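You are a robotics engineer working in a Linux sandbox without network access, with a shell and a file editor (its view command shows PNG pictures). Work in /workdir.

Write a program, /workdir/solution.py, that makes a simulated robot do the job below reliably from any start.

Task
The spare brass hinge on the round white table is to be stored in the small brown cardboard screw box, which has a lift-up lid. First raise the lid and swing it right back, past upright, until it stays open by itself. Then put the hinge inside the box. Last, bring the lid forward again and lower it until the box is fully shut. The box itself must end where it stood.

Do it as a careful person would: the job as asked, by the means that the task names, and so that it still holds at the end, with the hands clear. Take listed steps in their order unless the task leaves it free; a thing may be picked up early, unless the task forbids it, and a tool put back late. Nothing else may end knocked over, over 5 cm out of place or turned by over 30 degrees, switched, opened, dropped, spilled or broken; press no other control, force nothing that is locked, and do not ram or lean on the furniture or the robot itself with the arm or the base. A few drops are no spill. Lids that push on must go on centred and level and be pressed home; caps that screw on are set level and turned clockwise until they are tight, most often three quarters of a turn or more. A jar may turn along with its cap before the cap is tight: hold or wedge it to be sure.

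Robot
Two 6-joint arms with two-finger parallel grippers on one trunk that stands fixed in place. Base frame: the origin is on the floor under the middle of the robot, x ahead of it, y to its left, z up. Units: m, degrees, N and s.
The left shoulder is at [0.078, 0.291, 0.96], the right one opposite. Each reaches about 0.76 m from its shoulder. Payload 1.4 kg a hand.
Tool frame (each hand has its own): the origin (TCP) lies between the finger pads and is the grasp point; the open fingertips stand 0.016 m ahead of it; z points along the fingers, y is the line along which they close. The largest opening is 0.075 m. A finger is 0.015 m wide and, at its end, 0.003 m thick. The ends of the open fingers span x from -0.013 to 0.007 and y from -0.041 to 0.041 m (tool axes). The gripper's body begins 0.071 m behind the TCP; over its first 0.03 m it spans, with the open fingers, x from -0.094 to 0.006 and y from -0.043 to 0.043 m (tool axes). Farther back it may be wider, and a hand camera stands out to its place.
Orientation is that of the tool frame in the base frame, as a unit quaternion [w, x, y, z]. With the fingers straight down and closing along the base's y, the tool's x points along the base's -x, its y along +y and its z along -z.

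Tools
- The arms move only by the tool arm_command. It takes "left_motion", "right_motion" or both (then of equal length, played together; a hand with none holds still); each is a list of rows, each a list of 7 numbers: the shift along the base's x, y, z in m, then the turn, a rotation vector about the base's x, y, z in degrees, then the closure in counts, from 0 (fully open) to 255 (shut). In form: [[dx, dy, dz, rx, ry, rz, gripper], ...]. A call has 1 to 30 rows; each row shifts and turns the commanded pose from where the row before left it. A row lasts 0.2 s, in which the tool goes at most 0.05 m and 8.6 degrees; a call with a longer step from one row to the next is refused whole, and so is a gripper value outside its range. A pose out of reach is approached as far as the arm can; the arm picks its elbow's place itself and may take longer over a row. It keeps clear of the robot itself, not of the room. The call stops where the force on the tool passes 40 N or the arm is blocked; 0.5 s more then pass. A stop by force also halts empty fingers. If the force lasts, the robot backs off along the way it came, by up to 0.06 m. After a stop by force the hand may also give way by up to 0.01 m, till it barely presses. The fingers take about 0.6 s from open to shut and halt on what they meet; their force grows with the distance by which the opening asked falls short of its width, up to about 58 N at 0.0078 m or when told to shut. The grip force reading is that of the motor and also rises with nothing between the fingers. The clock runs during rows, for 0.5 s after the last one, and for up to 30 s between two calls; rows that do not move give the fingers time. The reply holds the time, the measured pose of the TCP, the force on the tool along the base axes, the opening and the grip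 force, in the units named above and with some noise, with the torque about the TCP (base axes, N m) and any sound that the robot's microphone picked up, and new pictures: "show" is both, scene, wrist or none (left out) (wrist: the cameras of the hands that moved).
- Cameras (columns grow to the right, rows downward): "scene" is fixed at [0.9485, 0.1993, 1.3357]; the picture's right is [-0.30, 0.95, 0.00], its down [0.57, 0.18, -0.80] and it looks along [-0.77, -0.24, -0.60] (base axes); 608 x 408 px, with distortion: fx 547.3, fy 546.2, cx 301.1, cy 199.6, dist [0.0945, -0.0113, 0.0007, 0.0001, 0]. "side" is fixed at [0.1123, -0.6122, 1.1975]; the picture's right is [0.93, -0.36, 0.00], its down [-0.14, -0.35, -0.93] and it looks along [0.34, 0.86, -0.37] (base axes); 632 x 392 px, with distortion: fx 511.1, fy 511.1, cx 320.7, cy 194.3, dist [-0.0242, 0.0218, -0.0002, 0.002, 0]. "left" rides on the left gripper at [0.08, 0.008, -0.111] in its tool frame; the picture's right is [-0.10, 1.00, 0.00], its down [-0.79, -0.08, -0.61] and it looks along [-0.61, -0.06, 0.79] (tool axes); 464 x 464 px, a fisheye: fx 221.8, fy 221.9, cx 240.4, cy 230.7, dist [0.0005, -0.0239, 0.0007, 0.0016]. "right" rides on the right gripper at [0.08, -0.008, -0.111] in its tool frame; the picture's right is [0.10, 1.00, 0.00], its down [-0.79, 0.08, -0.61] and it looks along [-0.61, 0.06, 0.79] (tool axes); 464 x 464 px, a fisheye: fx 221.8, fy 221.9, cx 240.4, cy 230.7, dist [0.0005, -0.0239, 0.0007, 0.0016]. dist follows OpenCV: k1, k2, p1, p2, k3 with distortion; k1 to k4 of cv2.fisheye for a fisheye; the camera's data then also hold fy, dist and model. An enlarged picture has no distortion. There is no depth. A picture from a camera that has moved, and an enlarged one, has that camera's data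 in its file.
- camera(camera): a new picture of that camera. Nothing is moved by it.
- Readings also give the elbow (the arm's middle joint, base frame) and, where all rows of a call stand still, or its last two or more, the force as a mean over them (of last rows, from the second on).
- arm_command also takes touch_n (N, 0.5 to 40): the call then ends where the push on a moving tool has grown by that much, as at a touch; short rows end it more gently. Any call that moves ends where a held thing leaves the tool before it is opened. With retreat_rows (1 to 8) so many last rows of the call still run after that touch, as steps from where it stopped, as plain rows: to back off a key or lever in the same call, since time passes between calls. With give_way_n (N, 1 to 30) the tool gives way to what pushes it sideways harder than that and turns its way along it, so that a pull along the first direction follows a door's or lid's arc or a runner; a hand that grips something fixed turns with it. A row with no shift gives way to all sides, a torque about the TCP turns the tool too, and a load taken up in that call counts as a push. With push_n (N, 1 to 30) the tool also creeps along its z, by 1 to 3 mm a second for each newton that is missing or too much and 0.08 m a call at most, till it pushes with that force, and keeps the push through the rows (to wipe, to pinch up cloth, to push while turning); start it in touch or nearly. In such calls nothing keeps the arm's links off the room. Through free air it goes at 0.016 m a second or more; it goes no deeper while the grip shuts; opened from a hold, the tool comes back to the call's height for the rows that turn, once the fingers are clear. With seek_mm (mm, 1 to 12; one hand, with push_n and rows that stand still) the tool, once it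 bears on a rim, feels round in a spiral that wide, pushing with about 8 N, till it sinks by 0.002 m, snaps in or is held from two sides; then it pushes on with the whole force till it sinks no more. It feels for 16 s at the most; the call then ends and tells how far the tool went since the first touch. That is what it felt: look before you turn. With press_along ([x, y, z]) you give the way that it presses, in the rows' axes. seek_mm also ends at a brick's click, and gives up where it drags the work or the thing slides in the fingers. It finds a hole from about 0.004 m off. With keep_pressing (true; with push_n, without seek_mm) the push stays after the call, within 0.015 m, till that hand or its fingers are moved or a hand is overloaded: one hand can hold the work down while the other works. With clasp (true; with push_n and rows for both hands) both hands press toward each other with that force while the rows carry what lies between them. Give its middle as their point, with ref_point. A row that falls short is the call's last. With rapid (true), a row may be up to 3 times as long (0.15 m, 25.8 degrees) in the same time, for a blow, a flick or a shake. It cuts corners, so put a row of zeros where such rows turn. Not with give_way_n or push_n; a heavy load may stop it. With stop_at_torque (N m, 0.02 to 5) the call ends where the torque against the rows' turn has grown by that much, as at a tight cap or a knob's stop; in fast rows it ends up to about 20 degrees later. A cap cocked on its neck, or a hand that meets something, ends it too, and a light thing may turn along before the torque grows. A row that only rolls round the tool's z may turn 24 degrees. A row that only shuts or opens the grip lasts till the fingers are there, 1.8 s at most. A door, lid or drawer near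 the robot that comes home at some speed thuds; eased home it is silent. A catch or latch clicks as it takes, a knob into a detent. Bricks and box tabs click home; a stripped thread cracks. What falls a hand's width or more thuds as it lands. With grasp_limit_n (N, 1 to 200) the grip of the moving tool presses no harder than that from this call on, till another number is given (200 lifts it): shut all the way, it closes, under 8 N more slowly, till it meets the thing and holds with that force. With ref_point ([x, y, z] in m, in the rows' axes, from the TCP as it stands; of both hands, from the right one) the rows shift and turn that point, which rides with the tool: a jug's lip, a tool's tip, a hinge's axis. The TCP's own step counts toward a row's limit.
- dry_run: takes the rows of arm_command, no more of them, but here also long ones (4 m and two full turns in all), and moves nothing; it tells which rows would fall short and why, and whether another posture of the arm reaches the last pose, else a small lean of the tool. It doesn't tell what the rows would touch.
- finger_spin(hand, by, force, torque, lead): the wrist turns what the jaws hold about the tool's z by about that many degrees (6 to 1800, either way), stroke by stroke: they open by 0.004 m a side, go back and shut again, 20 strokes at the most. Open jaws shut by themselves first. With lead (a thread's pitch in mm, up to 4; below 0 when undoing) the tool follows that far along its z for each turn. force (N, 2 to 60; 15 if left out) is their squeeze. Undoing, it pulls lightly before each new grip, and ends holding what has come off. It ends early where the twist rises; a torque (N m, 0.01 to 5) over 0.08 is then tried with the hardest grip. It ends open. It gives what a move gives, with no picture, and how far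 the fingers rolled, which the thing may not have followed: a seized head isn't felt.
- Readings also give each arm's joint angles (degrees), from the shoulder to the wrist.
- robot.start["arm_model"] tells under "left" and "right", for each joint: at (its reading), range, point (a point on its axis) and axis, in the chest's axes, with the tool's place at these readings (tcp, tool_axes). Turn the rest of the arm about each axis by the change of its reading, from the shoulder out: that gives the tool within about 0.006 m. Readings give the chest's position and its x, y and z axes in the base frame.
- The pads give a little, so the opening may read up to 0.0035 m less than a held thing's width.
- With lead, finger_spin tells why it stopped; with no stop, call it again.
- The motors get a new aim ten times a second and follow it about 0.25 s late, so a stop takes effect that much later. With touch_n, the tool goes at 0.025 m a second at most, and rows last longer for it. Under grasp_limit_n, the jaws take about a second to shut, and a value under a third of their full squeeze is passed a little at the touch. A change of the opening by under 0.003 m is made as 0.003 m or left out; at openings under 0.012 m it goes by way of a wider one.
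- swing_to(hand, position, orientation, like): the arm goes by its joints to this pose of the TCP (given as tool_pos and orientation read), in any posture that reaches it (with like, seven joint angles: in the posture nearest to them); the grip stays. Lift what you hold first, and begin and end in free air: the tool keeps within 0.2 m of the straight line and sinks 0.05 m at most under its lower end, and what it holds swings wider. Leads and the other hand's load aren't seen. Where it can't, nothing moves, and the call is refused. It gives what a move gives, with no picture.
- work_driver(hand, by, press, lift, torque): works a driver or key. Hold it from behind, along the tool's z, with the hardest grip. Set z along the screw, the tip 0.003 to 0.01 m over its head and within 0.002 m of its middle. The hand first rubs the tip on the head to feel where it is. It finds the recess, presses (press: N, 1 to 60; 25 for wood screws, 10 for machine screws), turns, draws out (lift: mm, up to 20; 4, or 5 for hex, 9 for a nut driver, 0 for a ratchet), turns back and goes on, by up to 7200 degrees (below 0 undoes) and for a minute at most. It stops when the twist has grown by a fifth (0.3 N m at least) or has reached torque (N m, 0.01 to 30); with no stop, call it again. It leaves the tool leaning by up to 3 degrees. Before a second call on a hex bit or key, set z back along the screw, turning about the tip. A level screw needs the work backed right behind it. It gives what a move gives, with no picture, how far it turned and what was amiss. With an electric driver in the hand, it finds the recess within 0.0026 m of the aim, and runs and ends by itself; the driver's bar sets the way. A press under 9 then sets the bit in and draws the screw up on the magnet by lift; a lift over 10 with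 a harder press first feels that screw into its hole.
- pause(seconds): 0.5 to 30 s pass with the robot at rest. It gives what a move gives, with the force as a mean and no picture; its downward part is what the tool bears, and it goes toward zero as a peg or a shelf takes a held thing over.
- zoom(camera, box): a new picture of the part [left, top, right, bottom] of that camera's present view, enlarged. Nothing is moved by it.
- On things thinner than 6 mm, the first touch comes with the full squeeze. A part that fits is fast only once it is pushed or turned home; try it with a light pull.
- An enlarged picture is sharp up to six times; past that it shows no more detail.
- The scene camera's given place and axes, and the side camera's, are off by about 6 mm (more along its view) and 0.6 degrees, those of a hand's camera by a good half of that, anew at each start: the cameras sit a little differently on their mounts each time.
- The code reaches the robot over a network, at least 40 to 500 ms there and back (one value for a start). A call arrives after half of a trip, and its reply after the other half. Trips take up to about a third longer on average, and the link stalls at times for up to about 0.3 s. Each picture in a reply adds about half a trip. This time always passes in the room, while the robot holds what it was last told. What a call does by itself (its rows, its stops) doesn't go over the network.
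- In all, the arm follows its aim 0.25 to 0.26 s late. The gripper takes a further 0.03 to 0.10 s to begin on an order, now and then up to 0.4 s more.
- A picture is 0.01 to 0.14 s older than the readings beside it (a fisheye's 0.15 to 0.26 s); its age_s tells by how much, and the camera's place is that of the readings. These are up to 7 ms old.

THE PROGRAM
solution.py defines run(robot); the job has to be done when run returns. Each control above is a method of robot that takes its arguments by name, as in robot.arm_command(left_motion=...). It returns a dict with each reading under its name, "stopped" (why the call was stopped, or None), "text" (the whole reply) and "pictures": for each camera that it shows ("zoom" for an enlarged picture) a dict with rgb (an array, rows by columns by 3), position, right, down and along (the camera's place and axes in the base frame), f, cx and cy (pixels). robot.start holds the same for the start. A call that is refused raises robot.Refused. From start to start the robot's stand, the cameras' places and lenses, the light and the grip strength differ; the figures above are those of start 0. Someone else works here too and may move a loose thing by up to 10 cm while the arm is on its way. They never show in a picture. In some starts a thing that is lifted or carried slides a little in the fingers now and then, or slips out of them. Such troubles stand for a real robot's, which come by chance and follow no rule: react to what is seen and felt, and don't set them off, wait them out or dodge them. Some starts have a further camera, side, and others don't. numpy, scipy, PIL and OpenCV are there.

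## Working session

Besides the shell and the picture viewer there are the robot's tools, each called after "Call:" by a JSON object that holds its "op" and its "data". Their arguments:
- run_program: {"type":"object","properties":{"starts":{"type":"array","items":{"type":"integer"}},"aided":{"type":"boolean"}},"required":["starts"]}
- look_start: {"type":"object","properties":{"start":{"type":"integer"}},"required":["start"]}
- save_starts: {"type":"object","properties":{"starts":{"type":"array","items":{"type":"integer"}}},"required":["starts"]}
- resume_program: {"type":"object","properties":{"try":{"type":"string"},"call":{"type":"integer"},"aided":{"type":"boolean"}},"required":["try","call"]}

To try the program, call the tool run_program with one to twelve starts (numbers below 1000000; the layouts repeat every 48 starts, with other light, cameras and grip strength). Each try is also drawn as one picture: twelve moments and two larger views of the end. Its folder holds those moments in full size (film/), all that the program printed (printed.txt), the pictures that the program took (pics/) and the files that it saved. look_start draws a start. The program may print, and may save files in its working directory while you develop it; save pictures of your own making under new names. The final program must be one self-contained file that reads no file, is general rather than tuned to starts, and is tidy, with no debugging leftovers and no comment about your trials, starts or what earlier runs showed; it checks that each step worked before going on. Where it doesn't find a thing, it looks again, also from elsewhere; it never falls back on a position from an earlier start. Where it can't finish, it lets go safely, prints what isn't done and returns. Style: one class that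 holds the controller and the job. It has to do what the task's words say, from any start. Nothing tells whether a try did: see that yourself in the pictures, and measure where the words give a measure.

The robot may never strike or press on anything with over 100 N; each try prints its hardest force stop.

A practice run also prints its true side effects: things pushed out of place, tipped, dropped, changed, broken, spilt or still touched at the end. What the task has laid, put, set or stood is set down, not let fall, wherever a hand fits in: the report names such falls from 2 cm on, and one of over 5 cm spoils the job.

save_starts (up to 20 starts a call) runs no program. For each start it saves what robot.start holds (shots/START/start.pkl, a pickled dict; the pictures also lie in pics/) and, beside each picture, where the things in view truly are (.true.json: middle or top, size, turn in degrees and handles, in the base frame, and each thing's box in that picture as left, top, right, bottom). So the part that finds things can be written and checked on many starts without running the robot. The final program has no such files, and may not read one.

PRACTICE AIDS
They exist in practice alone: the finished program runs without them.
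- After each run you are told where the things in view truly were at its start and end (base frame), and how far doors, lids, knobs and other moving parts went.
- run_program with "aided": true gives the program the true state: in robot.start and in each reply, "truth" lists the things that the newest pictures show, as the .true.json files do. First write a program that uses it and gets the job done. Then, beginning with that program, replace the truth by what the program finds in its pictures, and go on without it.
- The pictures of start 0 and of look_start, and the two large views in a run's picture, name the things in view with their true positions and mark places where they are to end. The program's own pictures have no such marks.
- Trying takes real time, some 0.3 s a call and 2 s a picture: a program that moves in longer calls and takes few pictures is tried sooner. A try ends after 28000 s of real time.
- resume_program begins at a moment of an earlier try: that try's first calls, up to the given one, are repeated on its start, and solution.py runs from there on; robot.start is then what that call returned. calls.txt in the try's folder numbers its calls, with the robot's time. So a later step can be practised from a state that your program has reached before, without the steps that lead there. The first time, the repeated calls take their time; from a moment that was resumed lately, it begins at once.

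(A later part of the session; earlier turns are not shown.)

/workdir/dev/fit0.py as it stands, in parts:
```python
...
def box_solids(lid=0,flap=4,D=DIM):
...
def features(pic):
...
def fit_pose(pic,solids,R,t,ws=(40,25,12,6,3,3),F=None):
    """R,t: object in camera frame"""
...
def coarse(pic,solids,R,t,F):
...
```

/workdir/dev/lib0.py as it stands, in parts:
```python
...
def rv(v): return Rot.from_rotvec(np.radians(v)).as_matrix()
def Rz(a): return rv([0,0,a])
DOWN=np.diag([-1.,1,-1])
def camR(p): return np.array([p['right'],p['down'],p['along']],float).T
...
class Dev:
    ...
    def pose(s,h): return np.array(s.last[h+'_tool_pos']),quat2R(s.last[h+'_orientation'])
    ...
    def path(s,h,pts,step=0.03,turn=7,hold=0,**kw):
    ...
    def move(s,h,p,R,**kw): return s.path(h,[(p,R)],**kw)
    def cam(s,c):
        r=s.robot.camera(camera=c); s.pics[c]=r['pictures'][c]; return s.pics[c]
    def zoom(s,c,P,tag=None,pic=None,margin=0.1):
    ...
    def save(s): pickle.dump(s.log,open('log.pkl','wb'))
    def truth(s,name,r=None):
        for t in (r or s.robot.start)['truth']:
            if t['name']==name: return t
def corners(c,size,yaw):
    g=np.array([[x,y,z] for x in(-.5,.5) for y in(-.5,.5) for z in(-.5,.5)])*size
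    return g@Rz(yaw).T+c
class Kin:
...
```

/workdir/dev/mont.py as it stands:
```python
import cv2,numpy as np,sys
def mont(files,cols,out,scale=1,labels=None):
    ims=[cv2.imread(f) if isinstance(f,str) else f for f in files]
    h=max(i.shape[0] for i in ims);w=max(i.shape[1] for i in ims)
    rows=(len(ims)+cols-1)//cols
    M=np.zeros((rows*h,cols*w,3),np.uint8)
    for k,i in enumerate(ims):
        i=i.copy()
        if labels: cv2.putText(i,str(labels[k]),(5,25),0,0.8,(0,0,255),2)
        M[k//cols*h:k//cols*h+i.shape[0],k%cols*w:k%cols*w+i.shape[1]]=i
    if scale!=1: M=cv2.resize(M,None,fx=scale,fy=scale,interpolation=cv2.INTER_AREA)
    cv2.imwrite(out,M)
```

```bash
cd /workdir; sed -i "s/^DIM=.*/DIM=dict(hx=.035,hy=.0582,hz=.05,t=.0012,L=.0647,ly=.0582,fl=.0236,fy=.0533,fr=.009,px=-.035,pz=.0514)/" dev/fit0.py
cat > dev/dev2.py <<'E'
class Dev2(Dev):
    def __init__(s,robot):
        super().__init__(robot)
        s.kin={h:Kin(robot.start,h) for h in s.cmd}
        s.err={h:(np.zeros(3),np.eye(3)) for h in s.cmd}
        b=s.truth('brown screw box'); s.B=Rz(b['yaw']-90); s.o=np.array(b['centre'])-[0,0,.025]
    def q(s,h): return np.array(s.last[h+'_joint angles'])[Kin.J]
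    def true(s,h):
        p,R=s.pose(h); dp,E=s.err[h]; return p+dp,E@R
    def inbox(s,h):
        p,R=s.true(h); return s.B.T@(p-s.o),s.B.T@R
    def w(s,h,p,R):
        dp,E=s.err[h]; return s.o+s.B@p-dp,E.T@s.B@R
    def go(s,h,pts,**kw): return s.path(h,[s.w(h,np.array(p),R) for p,R in pts],**kw)
    def settle(s,h,p,R,n=3,tol=0.001):
        pw,Rw=s.w(h,np.array(p),R); s.move(h,pw,Rw)
        for _ in range(n):
            pm,Rm=s.pose(h); e=pw-pm
            if np.linalg.norm(e)<tol: break
            s.move(h,s.cmd[h][0]+e,Rw@Rm.T@s.cmd[h][1])
    def look(s,h,lid=0,flap=4):
        S=box_solids(lid,flap); dp,E=s.err[h]; tp,_=s.pose(h)
        V=np.concatenate(S)@s.B.T+s.o
        p=s.zoom(h,(V-tp-dp)@E+tp,'box',margin=.2)
        C=E@camR(p); pos=tp+dp+E@(p['position']-tp)
        R=C.T@s.B;t=C.T@(s.o-pos);F=features(p)
        R,t=coarse(p,S,R,t,F);R,t,info=fit_pose(p,S,R,t,F=F)
        Ct=s.B@R.T; pt=s.o-Ct@t; E=Ct@camR(p).T
        s.err[h]=(pt+E@(tp-p['position'])-tp,E)
        print('look',h,round(info['good'],2),np.round(s.err[h][0]*1000,1),np.round(np.degrees(Rot.from_matrix(E).as_rotvec()),1))
    def state(s,tag,h):
        r=s.robot.camera(camera='scene'); T={t['name']:t for t in r['truth']}
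        p,R=s.inbox(h)
        g=lambda n,*k:[T[n].get(x) for x in k] if n in T else None
        print(tag,'tcp',np.round(p*1000,1),'F',s.last[h+'_wrist_force'],'gap',s.last[h+'_finger_gap'],'lid',g('screw box lid','now'),g('screw box flap','now'),g('brown screw box','centre','yaw','tilt'),g('hinge','centre','yaw','tilt'))
    def snap(s):
        P=corners(s.o+[0,0,.06],[.2,.2,.12],0)
        s.zoom('scene',P,'snap',margin=0); s.zoom('side',P,'snap',margin=0)
E
cat > dev/e2.py <<'E'
def run(robot):
    d=Dev2(robot); h='left'
    d.move('right',[0.28,-0.35,1.0],DOWN)
    R=Rz(10)@rv([-60,0,0])@DOWN
    d.go(h,[([.0,.11,.14],R)],hold=2)
    d.cam(h)
    pm,Rm=d.pose(h)
    for y in(-.038,.038):
        T=pm+np.array([[0,y-.015,.016],[0,y+.015,.016],[0,y,-.01]])@Rm.T
        d.zoom(h,T,'tips')
    d.look(h)
    d.grip[h]=255
    d.settle(h,[.045,.09,.06],R); d.look(h)
    def tip(p): return np.array(p)-R[:,2]*.016
    d.settle(h,tip([.047,.068,.038]),R); d.look(h); d.state('pre',h)
    d.settle(h,tip([.047,.040,.038]),R); d.state('in',h); d.snap()
    def arc(a,r=.080): return tip(np.array([-.035,.040,.051])+rv([0,-a,0])@[r,0,-.010])
    for a in(5,10,20,30,45):
        d.go(h,[(arc(a),R)],step=.005,hold=1); d.state(a,h)
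    d.snap(); d.cam(h)
    for a in(35,25):
        d.go(h,[(arc(a),R)],step=.005,hold=1); d.state(a,h)
    for a in(45,60,75,90,100,110,120,135,145):
        d.go(h,[(arc(a),R)],step=.005,hold=1); d.state(a,h)
        if a in(90,135): d.snap()
    d.go(h,[(arc(120)+[0,.04,.02],R),([0,.08,.17],R)],step=.01,hold=3); d.state('out',h); d.snap()
    d.grip[h]=0
    d.go(h,[([0.0,0.0,.17],Rz(-90)@DOWN)],hold=2)
    d.zoom(h,corners(d.o+[0,0,.03],[.16,.16,.06],0),'open')
    d.go(h,[([0.05,0.0,.15],DOWN)],hold=2)
    d.zoom(h,corners(d.o+[0,0,.03],[.16,.16,.06],0),'open')
    d.state('end',h)
    d.save()
E
cat dev/lib0.py dev/fit0.py dev/dev2.py dev/e2.py > solution.py
```

```text
(no output)
```

Call:
{"op": "run_program", "data": {"starts": [0,3], "aided": true}}

```text
start 0: the program ran to its end; ended at 53 s after 76 calls; force stops 0; side effects: none; picture: runs/006_start0/film.png
truly, at the start (base frame, m): screw box lid middle [0.458, 0.069, 0.771], turned to -0.0 degrees (shut 0.0, open 150.0); hinge middle [0.52, -0.076, 0.723], turned 90.0 degrees; brown screw box middle [0.46, 0.07, 0.745], turned 120.0 degrees; screw box flap middle [0.496, 0.091, 0.77], turned to 4.0 degrees (shut 90.0, open 0.0)
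truly, at the end (base frame, m): screw box lid middle [0.409, 0.033, 0.792], turned to 139.4 degrees (shut 0.0, open 150.0); hinge middle [0.52, -0.076, 0.723], turned 90.0 degrees; brown screw box middle [0.462, 0.061, 0.745], turned 118.0 degrees; wood screw middle [0.471, 0.097, 0.727], turned 119.0 degrees; wood screw middle [0.463, 0.092, 0.727], turned -61.0 degrees; wood screw middle [0.487, 0.046, 0.727], turned -64.0 degrees; wood screw middle [0.452, 0.09, 0.727], turned 119.0 degrees; wood screw middle [0.497, 0.049, 0.727], turned 118.0 degrees; wood screw middle [0.445, 0.082, 0.727], turned -63.0 degrees; wood screw middle [0.479, 0.041, 0.727], turned 119.0 degrees; wood screw middle [0.471, 0.033, 0.727], turned -64.0 degrees; wood screw middle [0.436, 0.077, 0.727], turned 118.0 degrees; screw box flap middle [0.38, 0.017, 0.821], turned to 0.0 degrees (shut 90.0, open 0.0); wood screw middle [0.462, 0.029, 0.727], turned 119.0 degrees; wood screw middle [0.426, 0.075, 0.727], turned -61.0 degrees; wood screw middle [0.453, 0.026, 0.727], turned -63.0 degrees
truly, parts that move: screw box lid turns from 0 (shut) to 150 (open) degrees: -0 at the start, -0 to 139.4 on the way, 139.4 at the end; screw box flap turns from 90 (shut) to 0 (open) degrees: 4 at the start, 0 to 4 on the way, 0 at the end
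, 0.723], 90.0, 0]
5 tcp [43.7 53.7 52.1] F [1.5, 0.2, -2.6] gap 0.0 lid [3.0] [2.7] [[0.461, 0.067, 0.745], 119.0, 0] [[0.52, -0.076, 0.723], 90.0, 0]
10 tcp [43.8 54.1 58.3] F [2.0, 0.0, -3.7] gap 0.0 lid [7.3] [1.7] [[0.461, 0.067, 0.745], 118.0, 0] [[0.52, -0.076, 0.723], 90.0, 0]
20 tcp [42.3 53.9 73. ] F [1.7, 0.6, -2.7] gap 0.0 lid [17.3] [0.8] [[0.462, 0.066, 0.745], 118.0, 0] [[0.52, -0.076, 0.723], 90.0, 0]
30 tcp [38.6 53.9 86. ] F [2.1, 0.3, -3.7] gap 0.0 lid [26.5] [0.3] [[0.462, 0.066, 0.745], 118.0, 0] [[0.52, -0.076, 0.723], 90.0, 0]
45 tcp [ 28.5  53.1 104.7] F [2.8, 0.2, -3.1] gap 0.0 lid [42.3] [0.2] [[0.463, 0.064, 0.745], 116.0, 0] [[0.52, -0.076, 0.723], 90.0, 0]
35 tcp [30.9 54.2 96.1] F [-2.8, 0.0, 1.8] gap 0.0 lid [42.3] [1.4] [[0.463, 0.064, 0.745], 116.0, 0] [[0.52, -0.076, 0.723], 90.0, 0]
25 tcp [37.9 53.2 83. ] F [-3.0, 0.0, 2.3] gap 0.0 lid [42.3] [1.4] [[0.463, 0.064, 0.745], 116.0, 0] [[0.52, -0.076, 0.723], 90.0, 0]
45 tcp [ 28.7  53.4 105.5] F [4.3, 0.7, -3.6] gap 0.0 lid [42.4] [1.3] [[0.463, 0.064, 0.745], 116.0, 0] [[0.52, -0.076, 0.723], 90.0, 0]
60 tcp [ 13.6  53.7 120.2] F [2.7, -0.4, -2.6] gap 0.0 lid [56.9] [0.2] [[0.463, 0.063, 0.745], 117.0, 0] [[0.52, -0.076, 0.723], 90.0, 0]
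75 tcp [ -5.1  54.3 130.4] F [2.2, -0.1, -2.0] gap 0.0 lid [70.3] [0.3] [[0.463, 0.061, 0.745], 117.0, 0] [[0.52, -0.076, 0.723], 90.0, 0]
90 tcp [-26.8  53.9 134.9] F [3.0, 0.9, -2.0] gap 0.0 lid [85.9] [0.0] [[0.462, 0.061, 0.745], 118.0, 0] [[0.52, -0.076, 0.723], 90.0, 0]
100 tcp [-40.7  54.6 135.3] F [3.4, 0.0, -2.8] gap 0.0 lid [96.1] [0.0] [[0.462, 0.061, 0.745], 118.0, 0] [[0.52, -0.076, 0.723], 90.0, 0]
110 tcp [-54.9  54.1 134.4] F [3.5, 0.7, -1.7] gap 0.0 lid [106.5] [0.0] [[0.462, 0.061, 0.745], 118.0, 0] [[0.52, -0.076, 0.723], 90.0, 0]
120 tcp [-67.8  53.8 131.6] F [1.7, 0.2, -1.1] gap 0.0 lid [115.7] [0.0] [[0.462, 0.061, 0.745], 118.0, 0] [[0.52, -0.076, 0.723], 90.0, 0]
135 tcp [-84.7  52.4 125.3] F [0.1, 2.0, 2.9] gap 0.0 lid [128.4] [0.0] [[0.462, 0.061, 0.745], 118.0, 0] [[0.52, -0.076, 0.723], 90.0, 0]
145 tcp [-95.4  52.8 116.1] F [1.4, 0.3, 2.9] gap 0.0 lid [138.3] [0.0] [[0.462, 0.061, 0.745], 118.0, 0] [[0.52, -0.076, 0.723], 90.0, 0]
out tcp [  0.   79.2 171.3] F [-3.3, -1.9, 0.8] gap 0.0 lid [139.4] [0.0] [[0.462, 0.061, 0.745], 118.0, 0] [[0.52, -0.076, 0.723], 90.0, 0]
end tcp [ 45.1   7.5 144.3] F [-8.2, 2.9, -1.5] gap 0.0748 lid [139.4] [0.0] [[0.462, 0.061, 0.745], 118.0, 0] [[0.52, -0.076, 0.723], 90.0, 0]

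start 3: the program ran to its end; ended at 89 s after 75 calls; force stops 0; side effects: none; picture: runs/006_start3/film.png
truly, at the start (base frame, m): screw box lid middle [0.408, 0.069, 0.771], turned to -0.0 degrees (shut 0.0, open 150.0); hinge middle [0.47, -0.076, 0.723], turned 90.0 degrees; brown screw box middle [0.41, 0.07, 0.745], turned 120.0 degrees; screw box flap middle [0.446, 0.091, 0.77], turned to 4.0 degrees (shut 90.0, open 0.0)
truly, at the end (base frame, m): screw box lid middle [0.357, 0.038, 0.789], turned to 146.2 degrees (shut 0.0, open 150.0); hinge middle [0.47, -0.076, 0.723], turned 90.0 degrees; brown screw box middle [0.412, 0.068, 0.745], turned 119.0 degrees; wood screw middle [0.421, 0.103, 0.727], turned 119.0 degrees; wood screw middle [0.412, 0.098, 0.727], turned -61.0 degrees; wood screw middle [0.402, 0.096, 0.727], turned 120.0 degrees; wood screw middle [0.437, 0.053, 0.727], turned -63.0 degrees; wood screw middle [0.395, 0.088, 0.727], turned -62.0 degrees; screw box flap middle [0.325, 0.02, 0.814], turned to 0.9 degrees (shut 90.0, open 0.0); wood screw middle [0.447, 0.055, 0.727], turned 118.0 degrees; wood screw middle [0.386, 0.084, 0.727], turned 119.0 degrees; wood screw middle [0.429, 0.047, 0.727], turned 120.0 degrees; wood screw middle [0.421, 0.04, 0.727], turned -63.0 degrees; wood screw middle [0.376, 0.081, 0.727], turned -60.0 degrees; wood screw middle [0.412, 0.036, 0.727], turned 119.0 degrees; wood screw middle [0.403, 0.032, 0.727], turned -63.0 degrees
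truly, parts that move: screw box lid turns from 0 (shut) to 150 (open) degrees: -0 at the start, -0 to 146.2 on the way, 146.2 at the end; screw box flap turns from 90 (shut) to 0 (open) degrees: 4 at the start, 0.8 to 4 on the way, 0.9 at the end
90.0, 0]
5 tcp [44.  54.  52.8] F [2.3, 0.0, -4.3] gap 0.0 lid [1.7] [4.0] [[0.41, 0.07, 0.745], 120.0, 0] [[0.47, -0.076, 0.723], 90.0, 0]
10 tcp [43.6 54.1 59.6] F [1.4, 0.4, -4.1] gap 0.0 lid [6.8] [3.9] [[0.41, 0.07, 0.745], 120.0, 0] [[0.47, -0.076, 0.723], 90.0, 0]
20 tcp [41.4 55.  73.5] F [2.0, 0.3, -3.7] gap 0.0 lid [16.4] [3.0] [[0.411, 0.07, 0.745], 119.0, 0] [[0.47, -0.076, 0.723], 90.0, 0]
30 tcp [37.9 55.2 87.1] F [1.7, 0.6, -3.0] gap 0.0 lid [26.4] [2.2] [[0.411, 0.069, 0.745], 119.0, 0] [[0.47, -0.076, 0.723], 90.0, 0]
45 tcp [ 27.7  54.1 106. ] F [2.1, 0.0, -3.1] gap 0.0 lid [42.9] [2.0] [[0.412, 0.069, 0.745], 118.0, 0] [[0.47, -0.076, 0.723], 90.0, 0]
35 tcp [31.3 54.8 97.6] F [-1.4, -0.1, 1.7] gap 0.0 lid [43.0] [2.0] [[0.412, 0.069, 0.745], 118.0, 0] [[0.47, -0.076, 0.723], 90.0, 0]
25 tcp [37.7 54.2 83. ] F [-1.4, -1.5, 3.8] gap 0.0 lid [43.0] [2.0] [[0.412, 0.069, 0.745], 118.0, 0] [[0.47, -0.076, 0.723], 90.0, 0]
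45 tcp [ 27.6  54.  105.6] F [2.3, 0.8, -3.0] gap 0.0 lid [43.0] [2.0] [[0.412, 0.069, 0.745], 118.0, 0] [[0.47, -0.076, 0.723], 90.0, 0]
60 tcp [ 13.   53.3 121.8] F [2.1, 0.8, -2.6] gap 0.0 lid [58.7] [1.6] [[0.412, 0.068, 0.745], 118.0, 0] [[0.47, -0.076, 0.723], 90.0, 0]
75 tcp [ -6.   54.3 131.4] F [2.8, 1.5, -2.7] gap 0.0 lid [73.3] [0.9] [[0.412, 0.068, 0.745], 118.0, 0] [[0.47, -0.076, 0.723], 90.0, 0]
90 tcp [-26.4  54.4 135. ] F [2.6, -0.5, -2.2] gap 0.0 lid [88.4] [0.9] [[0.412, 0.068, 0.745], 118.0, 0] [[0.47, -0.076, 0.723], 90.0, 0]
100 tcp [-40.2  54.8 136.9] F [3.2, 0.5, -2.2] gap 0.0 lid [98.6] [0.8] [[0.412, 0.068, 0.745], 119.0, 0] [[0.47, -0.076, 0.723], 90.0, 0]
110 tcp [-54.7  54.3 134.8] F [2.6, -0.2, -3.3] gap 0.0 lid [110.1] [0.9] [[0.412, 0.068, 0.745], 119.0, 0] [[0.47, -0.076, 0.723], 90.0, 0]
120 tcp [-67.2  54.3 133.8] F [0.9, 0.6, 1.5] gap 0.0 lid [118.9] [0.9] [[0.412, 0.068, 0.745], 119.0, 0] [[0.47, -0.076, 0.723], 90.0, 0]
135 tcp [-84.4  54.3 125. ] F [0.5, 0.6, 3.1] gap 0.0 lid [133.7] [0.9] [[0.412, 0.068, 0.745], 119.0, 0] [[0.47, -0.076, 0.723], 90.0, 0]
145 tcp [-95.5  53.6 114.7] F [1.9, 1.3, 3.8] gap 0.0 lid [145.3] [0.9] [[0.412, 0.068, 0.745], 119.0, 0] [[0.47, -0.076, 0.723], 90.0, 0]
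out tcp [-1.000e-01  7.980e+01  1.703e+02] F [-2.6, -0.2, 0.6] gap 0.0 lid [146.2] [0.9] [[0.412, 0.068, 0.745], 119.0, 0] [[0.47, -0.076, 0.723], 90.0, 0]
end tcp [ 49.5  -0.3 146.9] F [4.7, -1.8, 0.4] gap 0.0749 lid [146.2] [0.9] [[0.412, 0.068, 0.745], 119.0, 0] [[0.47, -0.076, 0.723], 90.0, 0]
```

```bash
cd /workdir; head -8 runs/006_start0/printed.txt; head -8 runs/006_start3/printed.txt; python3 -c "
import sys,pickle,cv2; sys.path.insert(0,'dev')
from mont import mont
L=pickle.load(open('runs/006_start0/log.pkl','rb'))
print([(l['tag'],l['cam']) for l in L])
mont([L[i]['pic']['rgb'][...,::-1] for i in (0,1,4,5,6,7,8,15,16)],3,'pics/m0.png',0.85)
print(L[-1]['truth'])
"
```

```text
look left 0.95 [-12.2  -0.2  10.2] [ 0.5 -3.1 -0.9]
look left 0.96 [-11.6  -0.3  10. ] [ 0.6 -3.  -0.9]
look left 0.96 [-11.1   2.2  10.4] [ 0.6 -3.  -0.6]
pre tcp [46.6 82.9 46.6] F [-2.7, 1.0, 2.7] gap 0.0 lid [-0.0] [4.0] [[0.46, 0.07, 0.745], 120.0, 0] [[0.52, -0.076, 0.723], 90.0, 0]
in tcp [44.5 53.4 45.2] F [-1.9, 0.3, 2.3] gap 0.0 lid [0.8] [3.4] [[0.461, 0.067, 0.745], 119.0, 0] [[0.52, -0.076, 0.723], 90.0, 0]
5 tcp [43.7 53.7 52.1] F [1.5, 0.2, -2.6] gap 0.0 lid [3.0] [2.7] [[0.461, 0.067, 0.745], 119.0, 0] [[0.52, -0.076, 0.723], 90.0, 0]
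10 tcp [43.8 54.1 58.3] F [2.0, 0.0, -3.7] gap 0.0 lid [7.3] [1.7] [[0.461, 0.067, 0.745], 118.0, 0] [[0.52, -0.076, 0.723], 90.0, 0]
20 tcp [42.3 53.9 73. ] F [1.7, 0.6, -2.7] gap 0.0 lid [17.3] [0.8] [[0.462, 0.066, 0.745], 118.0, 0] [[0.52, -0.076, 0.723], 90.0, 0]
look left 0.95 [ 6.9 -1.7 -9.3] [ 2.6  2.4 -0.7]
look left 0.96 [ 8.5 -2.8 -8.8] [ 2.6  2.5 -0.4]
look left 0.96 [ 9.3 -0.4 -9. ] [ 2.7  2.5 -0.1]
pre tcp [46.6 82.8 46.1] F [-2.0, 0.3, 3.2] gap 0.0 lid [-0.0] [4.0] [[0.41, 0.07, 0.745], 120.0, 0] [[0.47, -0.076, 0.723], 90.0, 0]
in tcp [45.2 53.9 46. ] F [-0.4, 0.9, 3.0] gap 0.0 lid [0.0] [4.0] [[0.41, 0.07, 0.745], 120.0, 0] [[0.47, -0.076, 0.723], 90.0, 0]
5 tcp [44.  54.  52.8] F [2.3, 0.0, -4.3] gap 0.0 lid [1.7] [4.0] [[0.41, 0.07, 0.745], 120.0, 0] [[0.47, -0.076, 0.723], 90.0, 0]
10 tcp [43.6 54.1 59.6] F [1.4, 0.4, -4.1] gap 0.0 lid [6.8] [3.9] [[0.41, 0.07, 0.745], 120.0, 0] [[0.47, -0.076, 0.723], 90.0, 0]
20 tcp [41.4 55.  73.5] F [2.0, 0.3, -3.7] gap 0.0 lid [16.4] [3.0] [[0.411, 0.07, 0.745], 119.0, 0] [[0.47, -0.076, 0.723], 90.0, 0]
[('tips', 'left'), ('tips', 'left'), ('box', 'left'), ('box', 'left'), ('box', 'left'), ('snap', 'scene'), ('snap', 'side'), ('snap', 'scene'), ('snap', 'side'), ('snap', 'scene'), ('snap', 'side'), ('snap', 'scene'), ('snap', 'side'), ('snap', 'scene'), ('snap', 'side'), ('open', 'left'), ('open', 'left')]
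[{'name': 'screw box lid', 'centre': [0.409, 0.033, 0.792], 'handles': [[0.388, 0.021, 0.813]], 'moves': 'turns', 'axis': [0.47, -0.88, 0.0], 'pivot': [0.431, 0.045, 0.771], 'now': 139.4, 'shut_open': [0.0, 150.0]}, {'name': 'hinge', 'centre': [0.52, -0.076, 0.723], 'size': [0.034, 0.076, 0.007], 'yaw': 90.0, 'tilt': 0, 'foot_top_z': [0.72, 0.727]}, {'name': 'brown screw box', 'centre': [0.462, 0.061, 0.745], 'size': [0.116, 0.07, 0.05], 'yaw': 118.0, 'tilt': 0, 'foot_top_z': [0.72, 0.77]}, {'name': 'wood screw', 'centre': [0.471, 0.097, 0.727], 'size': [0.04, 0.008, 0.007], 'yaw': 119.0, 'tilt': 3, 'foot_top_z': [0.722, 0.731]}, {'name': 'wood screw', 'centre': [0.463, 0.092, 0.727], 'size': [0.04, 0.008, 0.007], 'yaw': -61.0, 'tilt': 3, 'foot_top_z': [0.722, 0.731]}, {'name': 'wood screw', 'centre': [0.487, 0.046, 0.727], 'size': [0.04, 0.008, 0.007], 'yaw': -64.0, 'tilt': 3, 'foot_top_z': [0.722, 0.731]}, {'name': 'wood screw', 'centre': [0.452, 0.09, 0.727], 'size': [0.04, 0.008, 0.007], 'yaw': 119.0, 'tilt': 3, 'foot_top_z': [0.722, 0.731]}, {'name': 'wood screw', 'centre': [0.497, 0.049, 0.727], 'size': [0.04, 0.008, 0.007], 'yaw': 118.0, 'tilt': 3, 'foot_top_z': [0.722, 0.731]}, {'name': 'wood screw', 'centre': [0.445, 0.082, 0.727], 'size': [0.04, 0.008, 0.007], 'yaw': -63.0, 'tilt': 3, 'foot_top_z': [0.722, 0.731]}, {'name': 'wood screw', 'centre': [0.479, 0.041, 0.727], 'size': [0.04, 0.008, 0.007], 'yaw': 119.0, 'tilt': 3, 'foot_top_z': [0.722, 0.731]}, {'name': 'wood screw', 'centre': [0.471, 0.033, 0.727], 'size': [0.04, 0.008, 0.007], 'yaw': -64.0, 'tilt': 3, 'foot_top_z': [0.722, 0.731]}, {'name': 'wood screw', 'centre': [0.436, 0.077, 0.727], 'size': [0.04, 0.008, 0.007], 'yaw': 118.0, 'tilt': 3, 'foot_top_z': [0.722, 0.731]}, {'name': 'screw box flap', 'centre':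 [0.38, 0.017, 0.821], 'handles': [[0.372, 0.013, 0.828]], 'moves': 'turns', 'axis': [-0.47, 0.88, 0.0], 'pivot': [0.388, 0.021, 0.813], 'now': 0.0, 'shut_open': [90.0, 0.0]}, {'name': 'wood screw', 'centre': [0.462, 0.029, 0.727], 'size': [0.04, 0.008, 0.007], 'yaw': 119.0, 'tilt': 3, 'foot_top_z': [0.722, 0.731]}, {'name': 'wood screw', 'centre': [0.426, 0.075, 0.727], 'size': [0.04, 0.008, 0.007], 'yaw': -61.0, 'tilt': 3, 'foot_top_z': [0.722, 0.731]}, {'name': 'wood screw', 'centre': [0.453, 0.026, 0.727], 'size': [0.04, 0.008, 0.007], 'yaw': -63.0, 'tilt': 3, 'foot_top_z': [0.722, 0.731]}]
```

View /workdir/pics/m0.png

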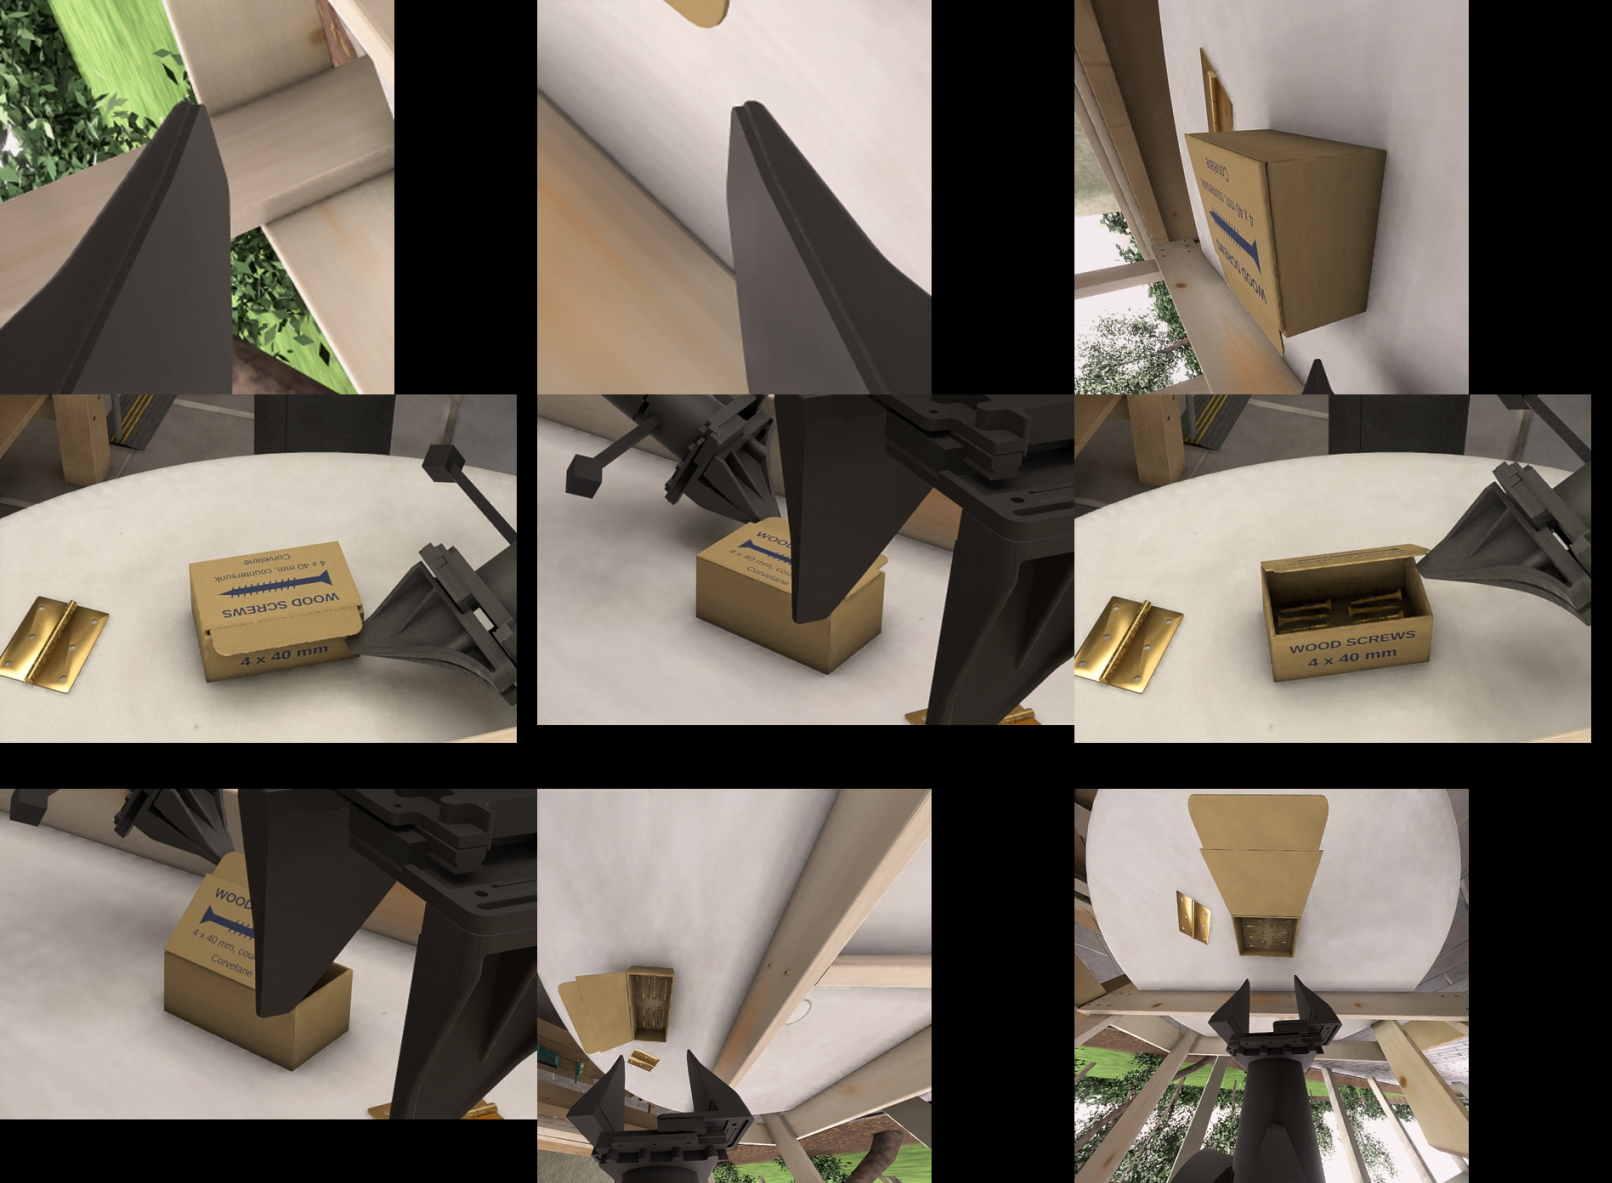

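```bash
cd /workdir; cat > dev/e3.py <<'E'
def run(robot):
    d=Dev2(robot)
    hg=d.truth('hinge'); H=Rz(hg['yaw']-90); c=np.array(hg['centre'])+H@[0,-.0135,-.003]
    P=corners(c,[.09,.075,.01],hg['yaw']-90)
    def tips(h):
        pic=d.cam(h); pm,Rm=d.pose(h)
        T=pm+np.array([[0,-.05,.016],[0,.05,.016],[0.01,0,.02]])@Rm.T
        d.zoom(h,T,'tips',pic=pic,margin=0.03)
    d.move('right',c+[0,0,.12],H@DOWN,hold=2); tips('right'); d.zoom('right',P,'hinge',margin=.3)
    d.move('right',c+[0,0,.07],H@DOWN,hold=2); d.zoom('right',P,'hinge',margin=.3)
    d.move('right',c+[0,-.05,.2],H@DOWN)
    d.go('left',[([-.03,.13,.12],DOWN)],hold=2); tips('left')
    d.zoom('scene',P,'hinge',margin=.3)
    d.save()
E
cat dev/lib0.py dev/fit0.py dev/dev2.py dev/e3.py > solution.py
```

```text
(no output)
```

Call:
{"op": "run_program", "data": {"starts": [4,5,6,7,8,9,10,11,12,13,14,15], "aided": true}}

```text
start 4: the program ran to its end; ended at 9 s after 13 calls; force stops 0; side effects: none; picture: runs/007_start4/film.png
truly, at the start (base frame, m): screw box lid middle [0.458, 0.069, 0.771], turned to -0.0 degrees (shut 0.0, open 150.0); hinge middle [0.52, -0.076, 0.723], turned 90.0 degrees; brown screw box middle [0.46, 0.07, 0.745], turned 120.0 degrees; screw box flap middle [0.496, 0.091, 0.77], turned to 4.0 degrees (shut 90.0, open 0.0)
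truly, at the end (base frame, m): screw box lid middle [0.458, 0.069, 0.771], turned to -0.0 degrees (shut 0.0, open 150.0); hinge middle [0.52, -0.076, 0.723], turned 90.0 degrees; brown screw box middle [0.46, 0.07, 0.745], turned 120.0 degrees; screw box flap middle [0.496, 0.091, 0.77], turned to 4.0 degrees (shut 90.0, open 0.0); long rail middle [0.565, -0.531, 0.83], turned 180.0 degrees; long rail middle [0.58, -0.528, 0.81], turned -180.0 degrees
truly, parts that move: screw box lid turns from 0 (shut) to 150 (open) degrees: -0 at the start, -0 to -0 on the way, -0 at the end; screw box flap turns from 90 (shut) to 0 (open) degrees: 4 at the start, 4 to 4 on the way, 4 at the end

start 5: the program ran to its end; ended at 9 s after 13 calls; force stops 0; side effects: none; picture: runs/007_start5/film.png
truly, at the start (base frame, m): screw box lid middle [0.372, -0.204, 0.771], turned to -0.0 degrees (shut 0.0, open 150.0); hinge middle [0.314, -0.351, 0.723], turned 45.0 degrees; brown screw box middle [0.375, -0.205, 0.745], turned 75.0 degrees; screw box flap middle [0.415, -0.216, 0.77], turned to 4.0 degrees (shut 90.0, open 0.0); long rail middle [0.024, -0.704, 0.83], turned 135.0 degrees; long rail middle [0.037, -0.713, 0.81], turned 135.0 degrees
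truly, at the end (base frame, m): screw box lid middle [0.372, -0.204, 0.771], turned to -0.0 degrees (shut 0.0, open 150.0); hinge middle [0.314, -0.351, 0.723], turned 45.0 degrees; brown screw box middle [0.375, -0.205, 0.745], turned 75.0 degrees; screw box flap middle [0.415, -0.216, 0.77], turned to 4.0 degrees (shut 90.0, open 0.0); long rail middle [0.024, -0.704, 0.83], turned 135.0 degrees; long rail middle [0.037, -0.713, 0.81], turned 135.0 degrees; mud kitchen frame middle [0.741, -0.287, 0.72], turned 76.0 degrees
truly, parts that move: screw box lid turns from 0 (shut) to 150 (open) degrees: -0 at the start, -0 to -0 on the way, -0 at the end; screw box flap turns from 90 (shut) to 0 (open) degrees: 4 at the start, 4 to 4 on the way, 4 at the end

start 6: the program ran to its end; ended at 12 s after 13 calls; force stops 0; side effects: none; picture: runs/007_start6/film.png
truly, at the start (base frame, m): screw box lid middle [0.358, 0.019, 0.771], turned to -0.0 degrees (shut 0.0, open 150.0); hinge middle [0.42, -0.126, 0.723], turned 90.0 degrees; brown screw box middle [0.36, 0.02, 0.745], turned 120.0 degrees; screw box flap middle [0.396, 0.041, 0.77], turned to 4.0 degrees (shut 90.0, open 0.0); mud kitchen frame middle [0.676, 0.221, 0.72], turned 121.0 degrees
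truly, at the end (base frame, m): screw box lid middle [0.358, 0.019, 0.771], turned to -0.0 degrees (shut 0.0, open 150.0); hinge middle [0.32, -0.116, 0.723], turned 151.0 degrees; brown screw box middle [0.36, 0.02, 0.745], turned 120.0 degrees; screw box flap middle [0.396, 0.041, 0.77], turned to 4.0 degrees (shut 90.0, open 0.0); long rail middle [0.465, -0.581, 0.83], turned 180.0 degrees; long rail middle [0.48, -0.578, 0.81], turned -180.0 degrees
truly, parts that move: screw box lid turns from 0 (shut) to 150 (open) degrees: -0 at the start, -0 to -0 on the way, -0 at the end; screw box flap turns from 90 (shut) to 0 (open) degrees: 4 at the start, 4 to 4 on the way, 4 at the end

start 7: the program ran to its end; ended at 8 s after 13 calls; force stops 0; side effects: none; picture: runs/007_start7/film.png
truly, at the start (base frame, m): screw box lid middle [0.408, 0.069, 0.771], turned to -0.0 degrees (shut 0.0, open 150.0); hinge middle [0.47, -0.076, 0.723], turned 90.0 degrees; brown screw box middle [0.41, 0.07, 0.745], turned 120.0 degrees; screw box flap middle [0.446, 0.091, 0.77], turned to 4.0 degrees (shut 90.0, open 0.0)
truly, at the end (base frame, m): screw box lid middle [0.408, 0.069, 0.771], turned to -0.0 degrees (shut 0.0, open 150.0); hinge middle [0.531, -0.123, 0.723], turned 48.0 degrees; brown screw box middle [0.41, 0.07, 0.745], turned 120.0 degrees; screw box flap middle [0.446, 0.091, 0.77], turned to 4.0 degrees (shut 90.0, open 0.0); long rail middle [0.515, -0.531, 0.83], turned 180.0 degrees; long rail middle [0.53, -0.528, 0.81], turned -180.0 degrees
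truly, parts that move: screw box lid turns from 0 (shut) to 150 (open) degrees: -0 at the start, -0 to -0 on the way, -0 at the end; screw box flap turns from 90 (shut) to 0 (open) degrees: 4 at the start, 4 to 4 on the way, 4 at the end

start 8: the program ran to its end; ended at 16 s after 13 calls; force stops 0; side effects: none; picture: runs/007_start8/film.png
truly, at the start (base frame, m): screw box lid middle [0.458, 0.069, 0.771], turned to -0.0 degrees (shut 0.0, open 150.0); hinge middle [0.52, -0.076, 0.723], turned 90.0 degrees; brown screw box middle [0.46, 0.07, 0.745], turned 120.0 degrees; screw box flap middle [0.496, 0.091, 0.77], turned to 4.0 degrees (shut 90.0, open 0.0)
truly, at the end (base frame, m): screw box lid middle [0.458, 0.069, 0.771], turned to -0.0 degrees (shut 0.0, open 150.0); hinge middle [0.52, -0.076, 0.723], turned 90.0 degrees; brown screw box middle [0.46, 0.07, 0.745], turned 120.0 degrees; screw box flap middle [0.496, 0.091, 0.77], turned to 4.0 degrees (shut 90.0, open 0.0); long rail middle [0.565, -0.531, 0.83], turned 180.0 degrees; long rail middle [0.58, -0.528, 0.81], turned -180.0 degrees; mud kitchen frame middle [0.776, 0.271, 0.72], turned 121.0 degrees
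truly, parts that move: screw box lid turns from 0 (shut) to 150 (open) degrees: -0 at the start, -0 to -0 on the way, -0 at the end; screw box flap turns from 90 (shut) to 0 (open) degrees: 4 at the start, 4 to 4 on the way, 4 at the end

start 9: the program ran to its end; ended at 8 s after 13 calls; force stops 0; side effects: none; picture: runs/007_start9/film.png
truly, at the start (base frame, m): screw box lid middle [0.372, -0.204, 0.771], turned to -0.0 degrees (shut 0.0, open 150.0); hinge middle [0.314, -0.351, 0.723], turned 45.0 degrees; brown screw box middle [0.375, -0.205, 0.745], turned 75.0 degrees; screw box flap middle [0.415, -0.216, 0.77], turned to 4.0 degrees (shut 90.0, open 0.0)
truly, at the end (base frame, m): screw box lid middle [0.372, -0.204, 0.771], turned to -0.0 degrees (shut 0.0, open 150.0); hinge middle [0.314, -0.351, 0.723], turned 45.0 degrees; brown screw box middle [0.375, -0.205, 0.745], turned 75.0 degrees; screw box flap middle [0.415, -0.216, 0.77], turned to 4.0 degrees (shut 90.0, open 0.0); long rail middle [0.024, -0.704, 0.83], turned 135.0 degrees; long rail middle [0.037, -0.713, 0.81], turned 135.0 degrees; mud kitchen frame middle [0.741, -0.287, 0.72], turned 76.0 degrees
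truly, parts that move: screw box lid turns from 0 (shut) to 150 (open) degrees: -0 at the start, -0 to -0 on the way, -0 at the end; screw box flap turns from 90 (shut) to 0 (open) degrees: 4 at the start, 4 to 4 on the way, 4 at the end

start 10: the program ran to its end; ended at 8 s after 13 calls; force stops 0; side effects: none; picture: runs/007_start10/film.png
truly, at the start (base frame, m): screw box lid middle [0.358, 0.019, 0.771], turned to -0.0 degrees (shut 0.0, open 150.0); hinge middle [0.42, -0.126, 0.723], turned 90.0 degrees; brown screw box middle [0.36, 0.02, 0.745], turned 120.0 degrees; screw box flap middle [0.396, 0.041, 0.77], turned to 4.0 degrees (shut 90.0, open 0.0); mud kitchen frame middle [0.676, 0.221, 0.72], turned 121.0 degrees
truly, at the end (base frame, m): screw box lid middle [0.358, 0.019, 0.771], turned to -0.0 degrees (shut 0.0, open 150.0); hinge middle [0.42, -0.126, 0.723], turned 90.0 degrees; brown screw box middle [0.36, 0.02, 0.745], turned 120.0 degrees; screw box flap middle [0.396, 0.041, 0.77], turned to 4.0 degrees (shut 90.0, open 0.0); long rail middle [0.465, -0.581, 0.83], turned 180.0 degrees; long rail middle [0.48, -0.578, 0.81], turned -180.0 degrees
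truly, parts that move: screw box lid turns from 0 (shut) to 150 (open) degrees: -0 at the start, -0 to -0 on the way, -0 at the end; screw box flap turns from 90 (shut) to 0 (open) degrees: 4 at the start, 4 to 4 on the way, 4 at the end

start 11: the program ran to its end; ended at 8 s after 13 calls; force stops 0; side effects: none; picture: runs/007_start11/film.png
truly, at the start (base frame, m): screw box lid middle [0.408, 0.069, 0.771], turned to -0.0 degrees (shut 0.0, open 150.0); hinge middle [0.47, -0.076, 0.723], turned 90.0 degrees; brown screw box middle [0.41, 0.07, 0.745], turned 120.0 degrees; screw box flap middle [0.446, 0.091, 0.77], turned to 4.0 degrees (shut 90.0, open 0.0)
truly, at the end (base frame, m): screw box lid middle [0.408, 0.069, 0.771], turned to -0.0 degrees (shut 0.0, open 150.0); hinge middle [0.47, -0.076, 0.723], turned 90.0 degrees; brown screw box middle [0.41, 0.07, 0.745], turned 120.0 degrees; screw box flap middle [0.446, 0.091, 0.77], turned to 4.0 degrees (shut 90.0, open 0.0); long rail middle [0.515, -0.531, 0.83], turned 180.0 degrees; long rail middle [0.53, -0.528, 0.81], turned -180.0 degrees
truly, parts that move: screw box lid turns from 0 (shut) to 150 (open) degrees: -0 at the start, -0 to -0 on the way, -0 at the end; screw box flap turns from 90 (shut) to 0 (open) degrees: 4 at the start, 4 to 4 on the way, 4 at the end

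start 12: the program ran to its end; ended at 9 s after 13 calls; force stops 0; side effects: none; picture: runs/007_start12/film.png
truly, at the start (base frame, m): screw box lid middle [0.458, 0.069, 0.771], turned to -0.0 degrees (shut 0.0, open 150.0); hinge middle [0.52, -0.076, 0.723], turned 90.0 degrees; brown screw box middle [0.46, 0.07, 0.745], turned 120.0 degrees; screw box flap middle [0.496, 0.091, 0.77], turned to 4.0 degrees (shut 90.0, open 0.0)
truly, at the end (base frame, m): screw box lid middle [0.458, 0.069, 0.771], turned to -0.0 degrees (shut 0.0, open 150.0); hinge middle [0.52, -0.076, 0.723], turned 90.0 degrees; brown screw box middle [0.46, 0.07, 0.745], turned 120.0 degrees; screw box flap middle [0.496, 0.091, 0.77], turned to 4.0 degrees (shut 90.0, open 0.0); long rail middle [0.565, -0.531, 0.83], turned 180.0 degrees; long rail middle [0.58, -0.528, 0.81], turned -180.0 degrees
truly, parts that move: screw box lid turns from 0 (shut) to 150 (open) degrees: -0 at the start, -0 to -0 on the way, -0 at the end; screw box flap turns from 90 (shut) to 0 (open) degrees: 4 at the start, 4 to 4 on the way, 4 at the end

start 13: the program ran to its end; ended at 9 s after 13 calls; force stops 0; side effects: none; picture: runs/007_start13/film.png
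truly, at the start (base frame, m): screw box lid middle [0.372, -0.204, 0.771], turned to -0.0 degrees (shut 0.0, open 150.0); hinge middle [0.314, -0.351, 0.723], turned 45.0 degrees; brown screw box middle [0.375, -0.205, 0.745], turned 75.0 degrees; screw box flap middle [0.415, -0.216, 0.77], turned to 4.0 degrees (shut 90.0, open 0.0)
truly, at the end (base frame, m): screw box lid middle [0.372, -0.204, 0.771], turned to -0.0 degrees (shut 0.0, open 150.0); hinge middle [0.314, -0.351, 0.723], turned 45.0 degrees; brown screw box middle [0.375, -0.205, 0.745], turned 75.0 degrees; screw box flap middle [0.415, -0.216, 0.77], turned to 4.0 degrees (shut 90.0, open 0.0); long rail middle [0.024, -0.704, 0.83], turned 135.0 degrees; long rail middle [0.037, -0.713, 0.81], turned 135.0 degrees; mud kitchen frame middle [0.74, -0.287, 0.72], turned 76.0 degrees
truly, parts that move: screw box lid turns from 0 (shut) to 150 (open) degrees: -0 at the start, -0 to -0 on the way, -0 at the end; screw box flap turns from 90 (shut) to 0 (open) degrees: 4 at the start, 4 to 4 on the way, 4 at the end

start 14: the program ran to its end; ended at 10 s after 13 calls; force stops 0; side effects: none; picture: runs/007_start14/film.png
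truly, at the start (base frame, m): screw box lid middle [0.358, 0.019, 0.771], turned to -0.0 degrees (shut 0.0, open 150.0); hinge middle [0.42, -0.126, 0.723], turned 90.0 degrees; brown screw box middle [0.36, 0.02, 0.745], turned 120.0 degrees; screw box flap middle [0.396, 0.041, 0.77], turned to 4.0 degrees (shut 90.0, open 0.0)
truly, at the end (base frame, m): screw box lid middle [0.358, 0.019, 0.771], turned to -0.0 degrees (shut 0.0, open 150.0); hinge middle [0.42, -0.126, 0.723], turned 90.0 degrees; brown screw box middle [0.36, 0.02, 0.745], turned 120.0 degrees; screw box flap middle [0.396, 0.041, 0.77], turned to 4.0 degrees (shut 90.0, open 0.0); long rail middle [0.465, -0.581, 0.83], turned 180.0 degrees; long rail middle [0.48, -0.578, 0.81], turned -180.0 degrees
truly, parts that move: screw box lid turns from 0 (shut) to 150 (open) degrees: -0 at the start, -0 to -0 on the way, -0 at the end; screw box flap turns from 90 (shut) to 0 (open) degrees: 4 at the start, 4 to 4 on the way, 4 at the end

start 15: the program ran to its end; ended at 10 s after 13 calls; force stops 0; side effects: none; picture: runs/007_start15/film.png
truly, at the start (base frame, m): screw box lid middle [0.408, 0.069, 0.771], turned to -0.0 degrees (shut 0.0, open 150.0); hinge middle [0.47, -0.076, 0.723], turned 90.0 degrees; brown screw box middle [0.41, 0.07, 0.745], turned 120.0 degrees; screw box flap middle [0.446, 0.091, 0.77], turned to 4.0 degrees (shut 90.0, open 0.0)
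truly, at the end (base frame, m): screw box lid middle [0.408, 0.069, 0.771], turned to -0.0 degrees (shut 0.0, open 150.0); hinge middle [0.47, -0.076, 0.723], turned 90.0 degrees; brown screw box middle [0.41, 0.07, 0.745], turned 120.0 degrees; screw box flap middle [0.446, 0.091, 0.77], turned to 4.0 degrees (shut 90.0, open 0.0); long rail middle [0.515, -0.531, 0.83], turned 180.0 degrees; long rail middle [0.53, -0.528, 0.81], turned -180.0 degrees
truly, parts that move: screw box lid turns from 0 (shut) to 150 (open) degrees: -0 at the start, -0 to -0 on the way, -0 at the end; screw box flap turns from 90 (shut) to 0 (open) degrees: 4 at the start, 4 to 4 on the way, 4 at the end
```

```bash
cd /workdir; python3 -c "
import sys,pickle,cv2; sys.path.insert(0,'dev')
from mont import mont
ims=[]
for s in (4,5,6,7,8,11):
    L=pickle.load(open(f'runs/007_start{s}/log.pkl','rb'))
    ims+=[L[i]['pic']['rgb'][...,::-1] for i in (0,2,3)]
mont(ims,6,'pics/m0.png',0.68)
for s in (6,7):
    L=pickle.load(open(f'runs/007_start{s}/log.pkl','rb'))
    for l in L: print(s,l['read']['time_s'],l['read']['right_tool_pos'],[t['centre'] for t in l['truth'] if t['name']=='hinge'])
"
```

```text
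6 2.3 [0.4162, -0.1374, 0.8431] [[0.42, -0.126, 0.723]]
6 2.3 [0.4162, -0.1374, 0.8431] [[0.42, -0.126, 0.723]]
6 5.8 [0.421, -0.136, 0.7957] [[0.32, -0.116, 0.723]]
6 10.8 [0.4177, -0.1875, 0.9144] [[0.32, -0.116, 0.723]]
6 10.8 [0.4177, -0.1875, 0.9144] [[0.32, -0.116, 0.723]]
7 2.8 [0.4742, -0.09, 0.8472] [[0.47, -0.076, 0.723]]
7 2.8 [0.4742, -0.09, 0.8472] [[0.47, -0.076, 0.723]]
7 4.5 [0.4734, -0.0891, 0.7959] [[0.531, -0.123, 0.723]]
7 8.2 [0.4676, -0.1383, 0.9094] [[0.531, -0.123, 0.723]]
7 8.2 [0.4676, -0.1383, 0.9094] [[0.531, -0.123, 0.723]]
```

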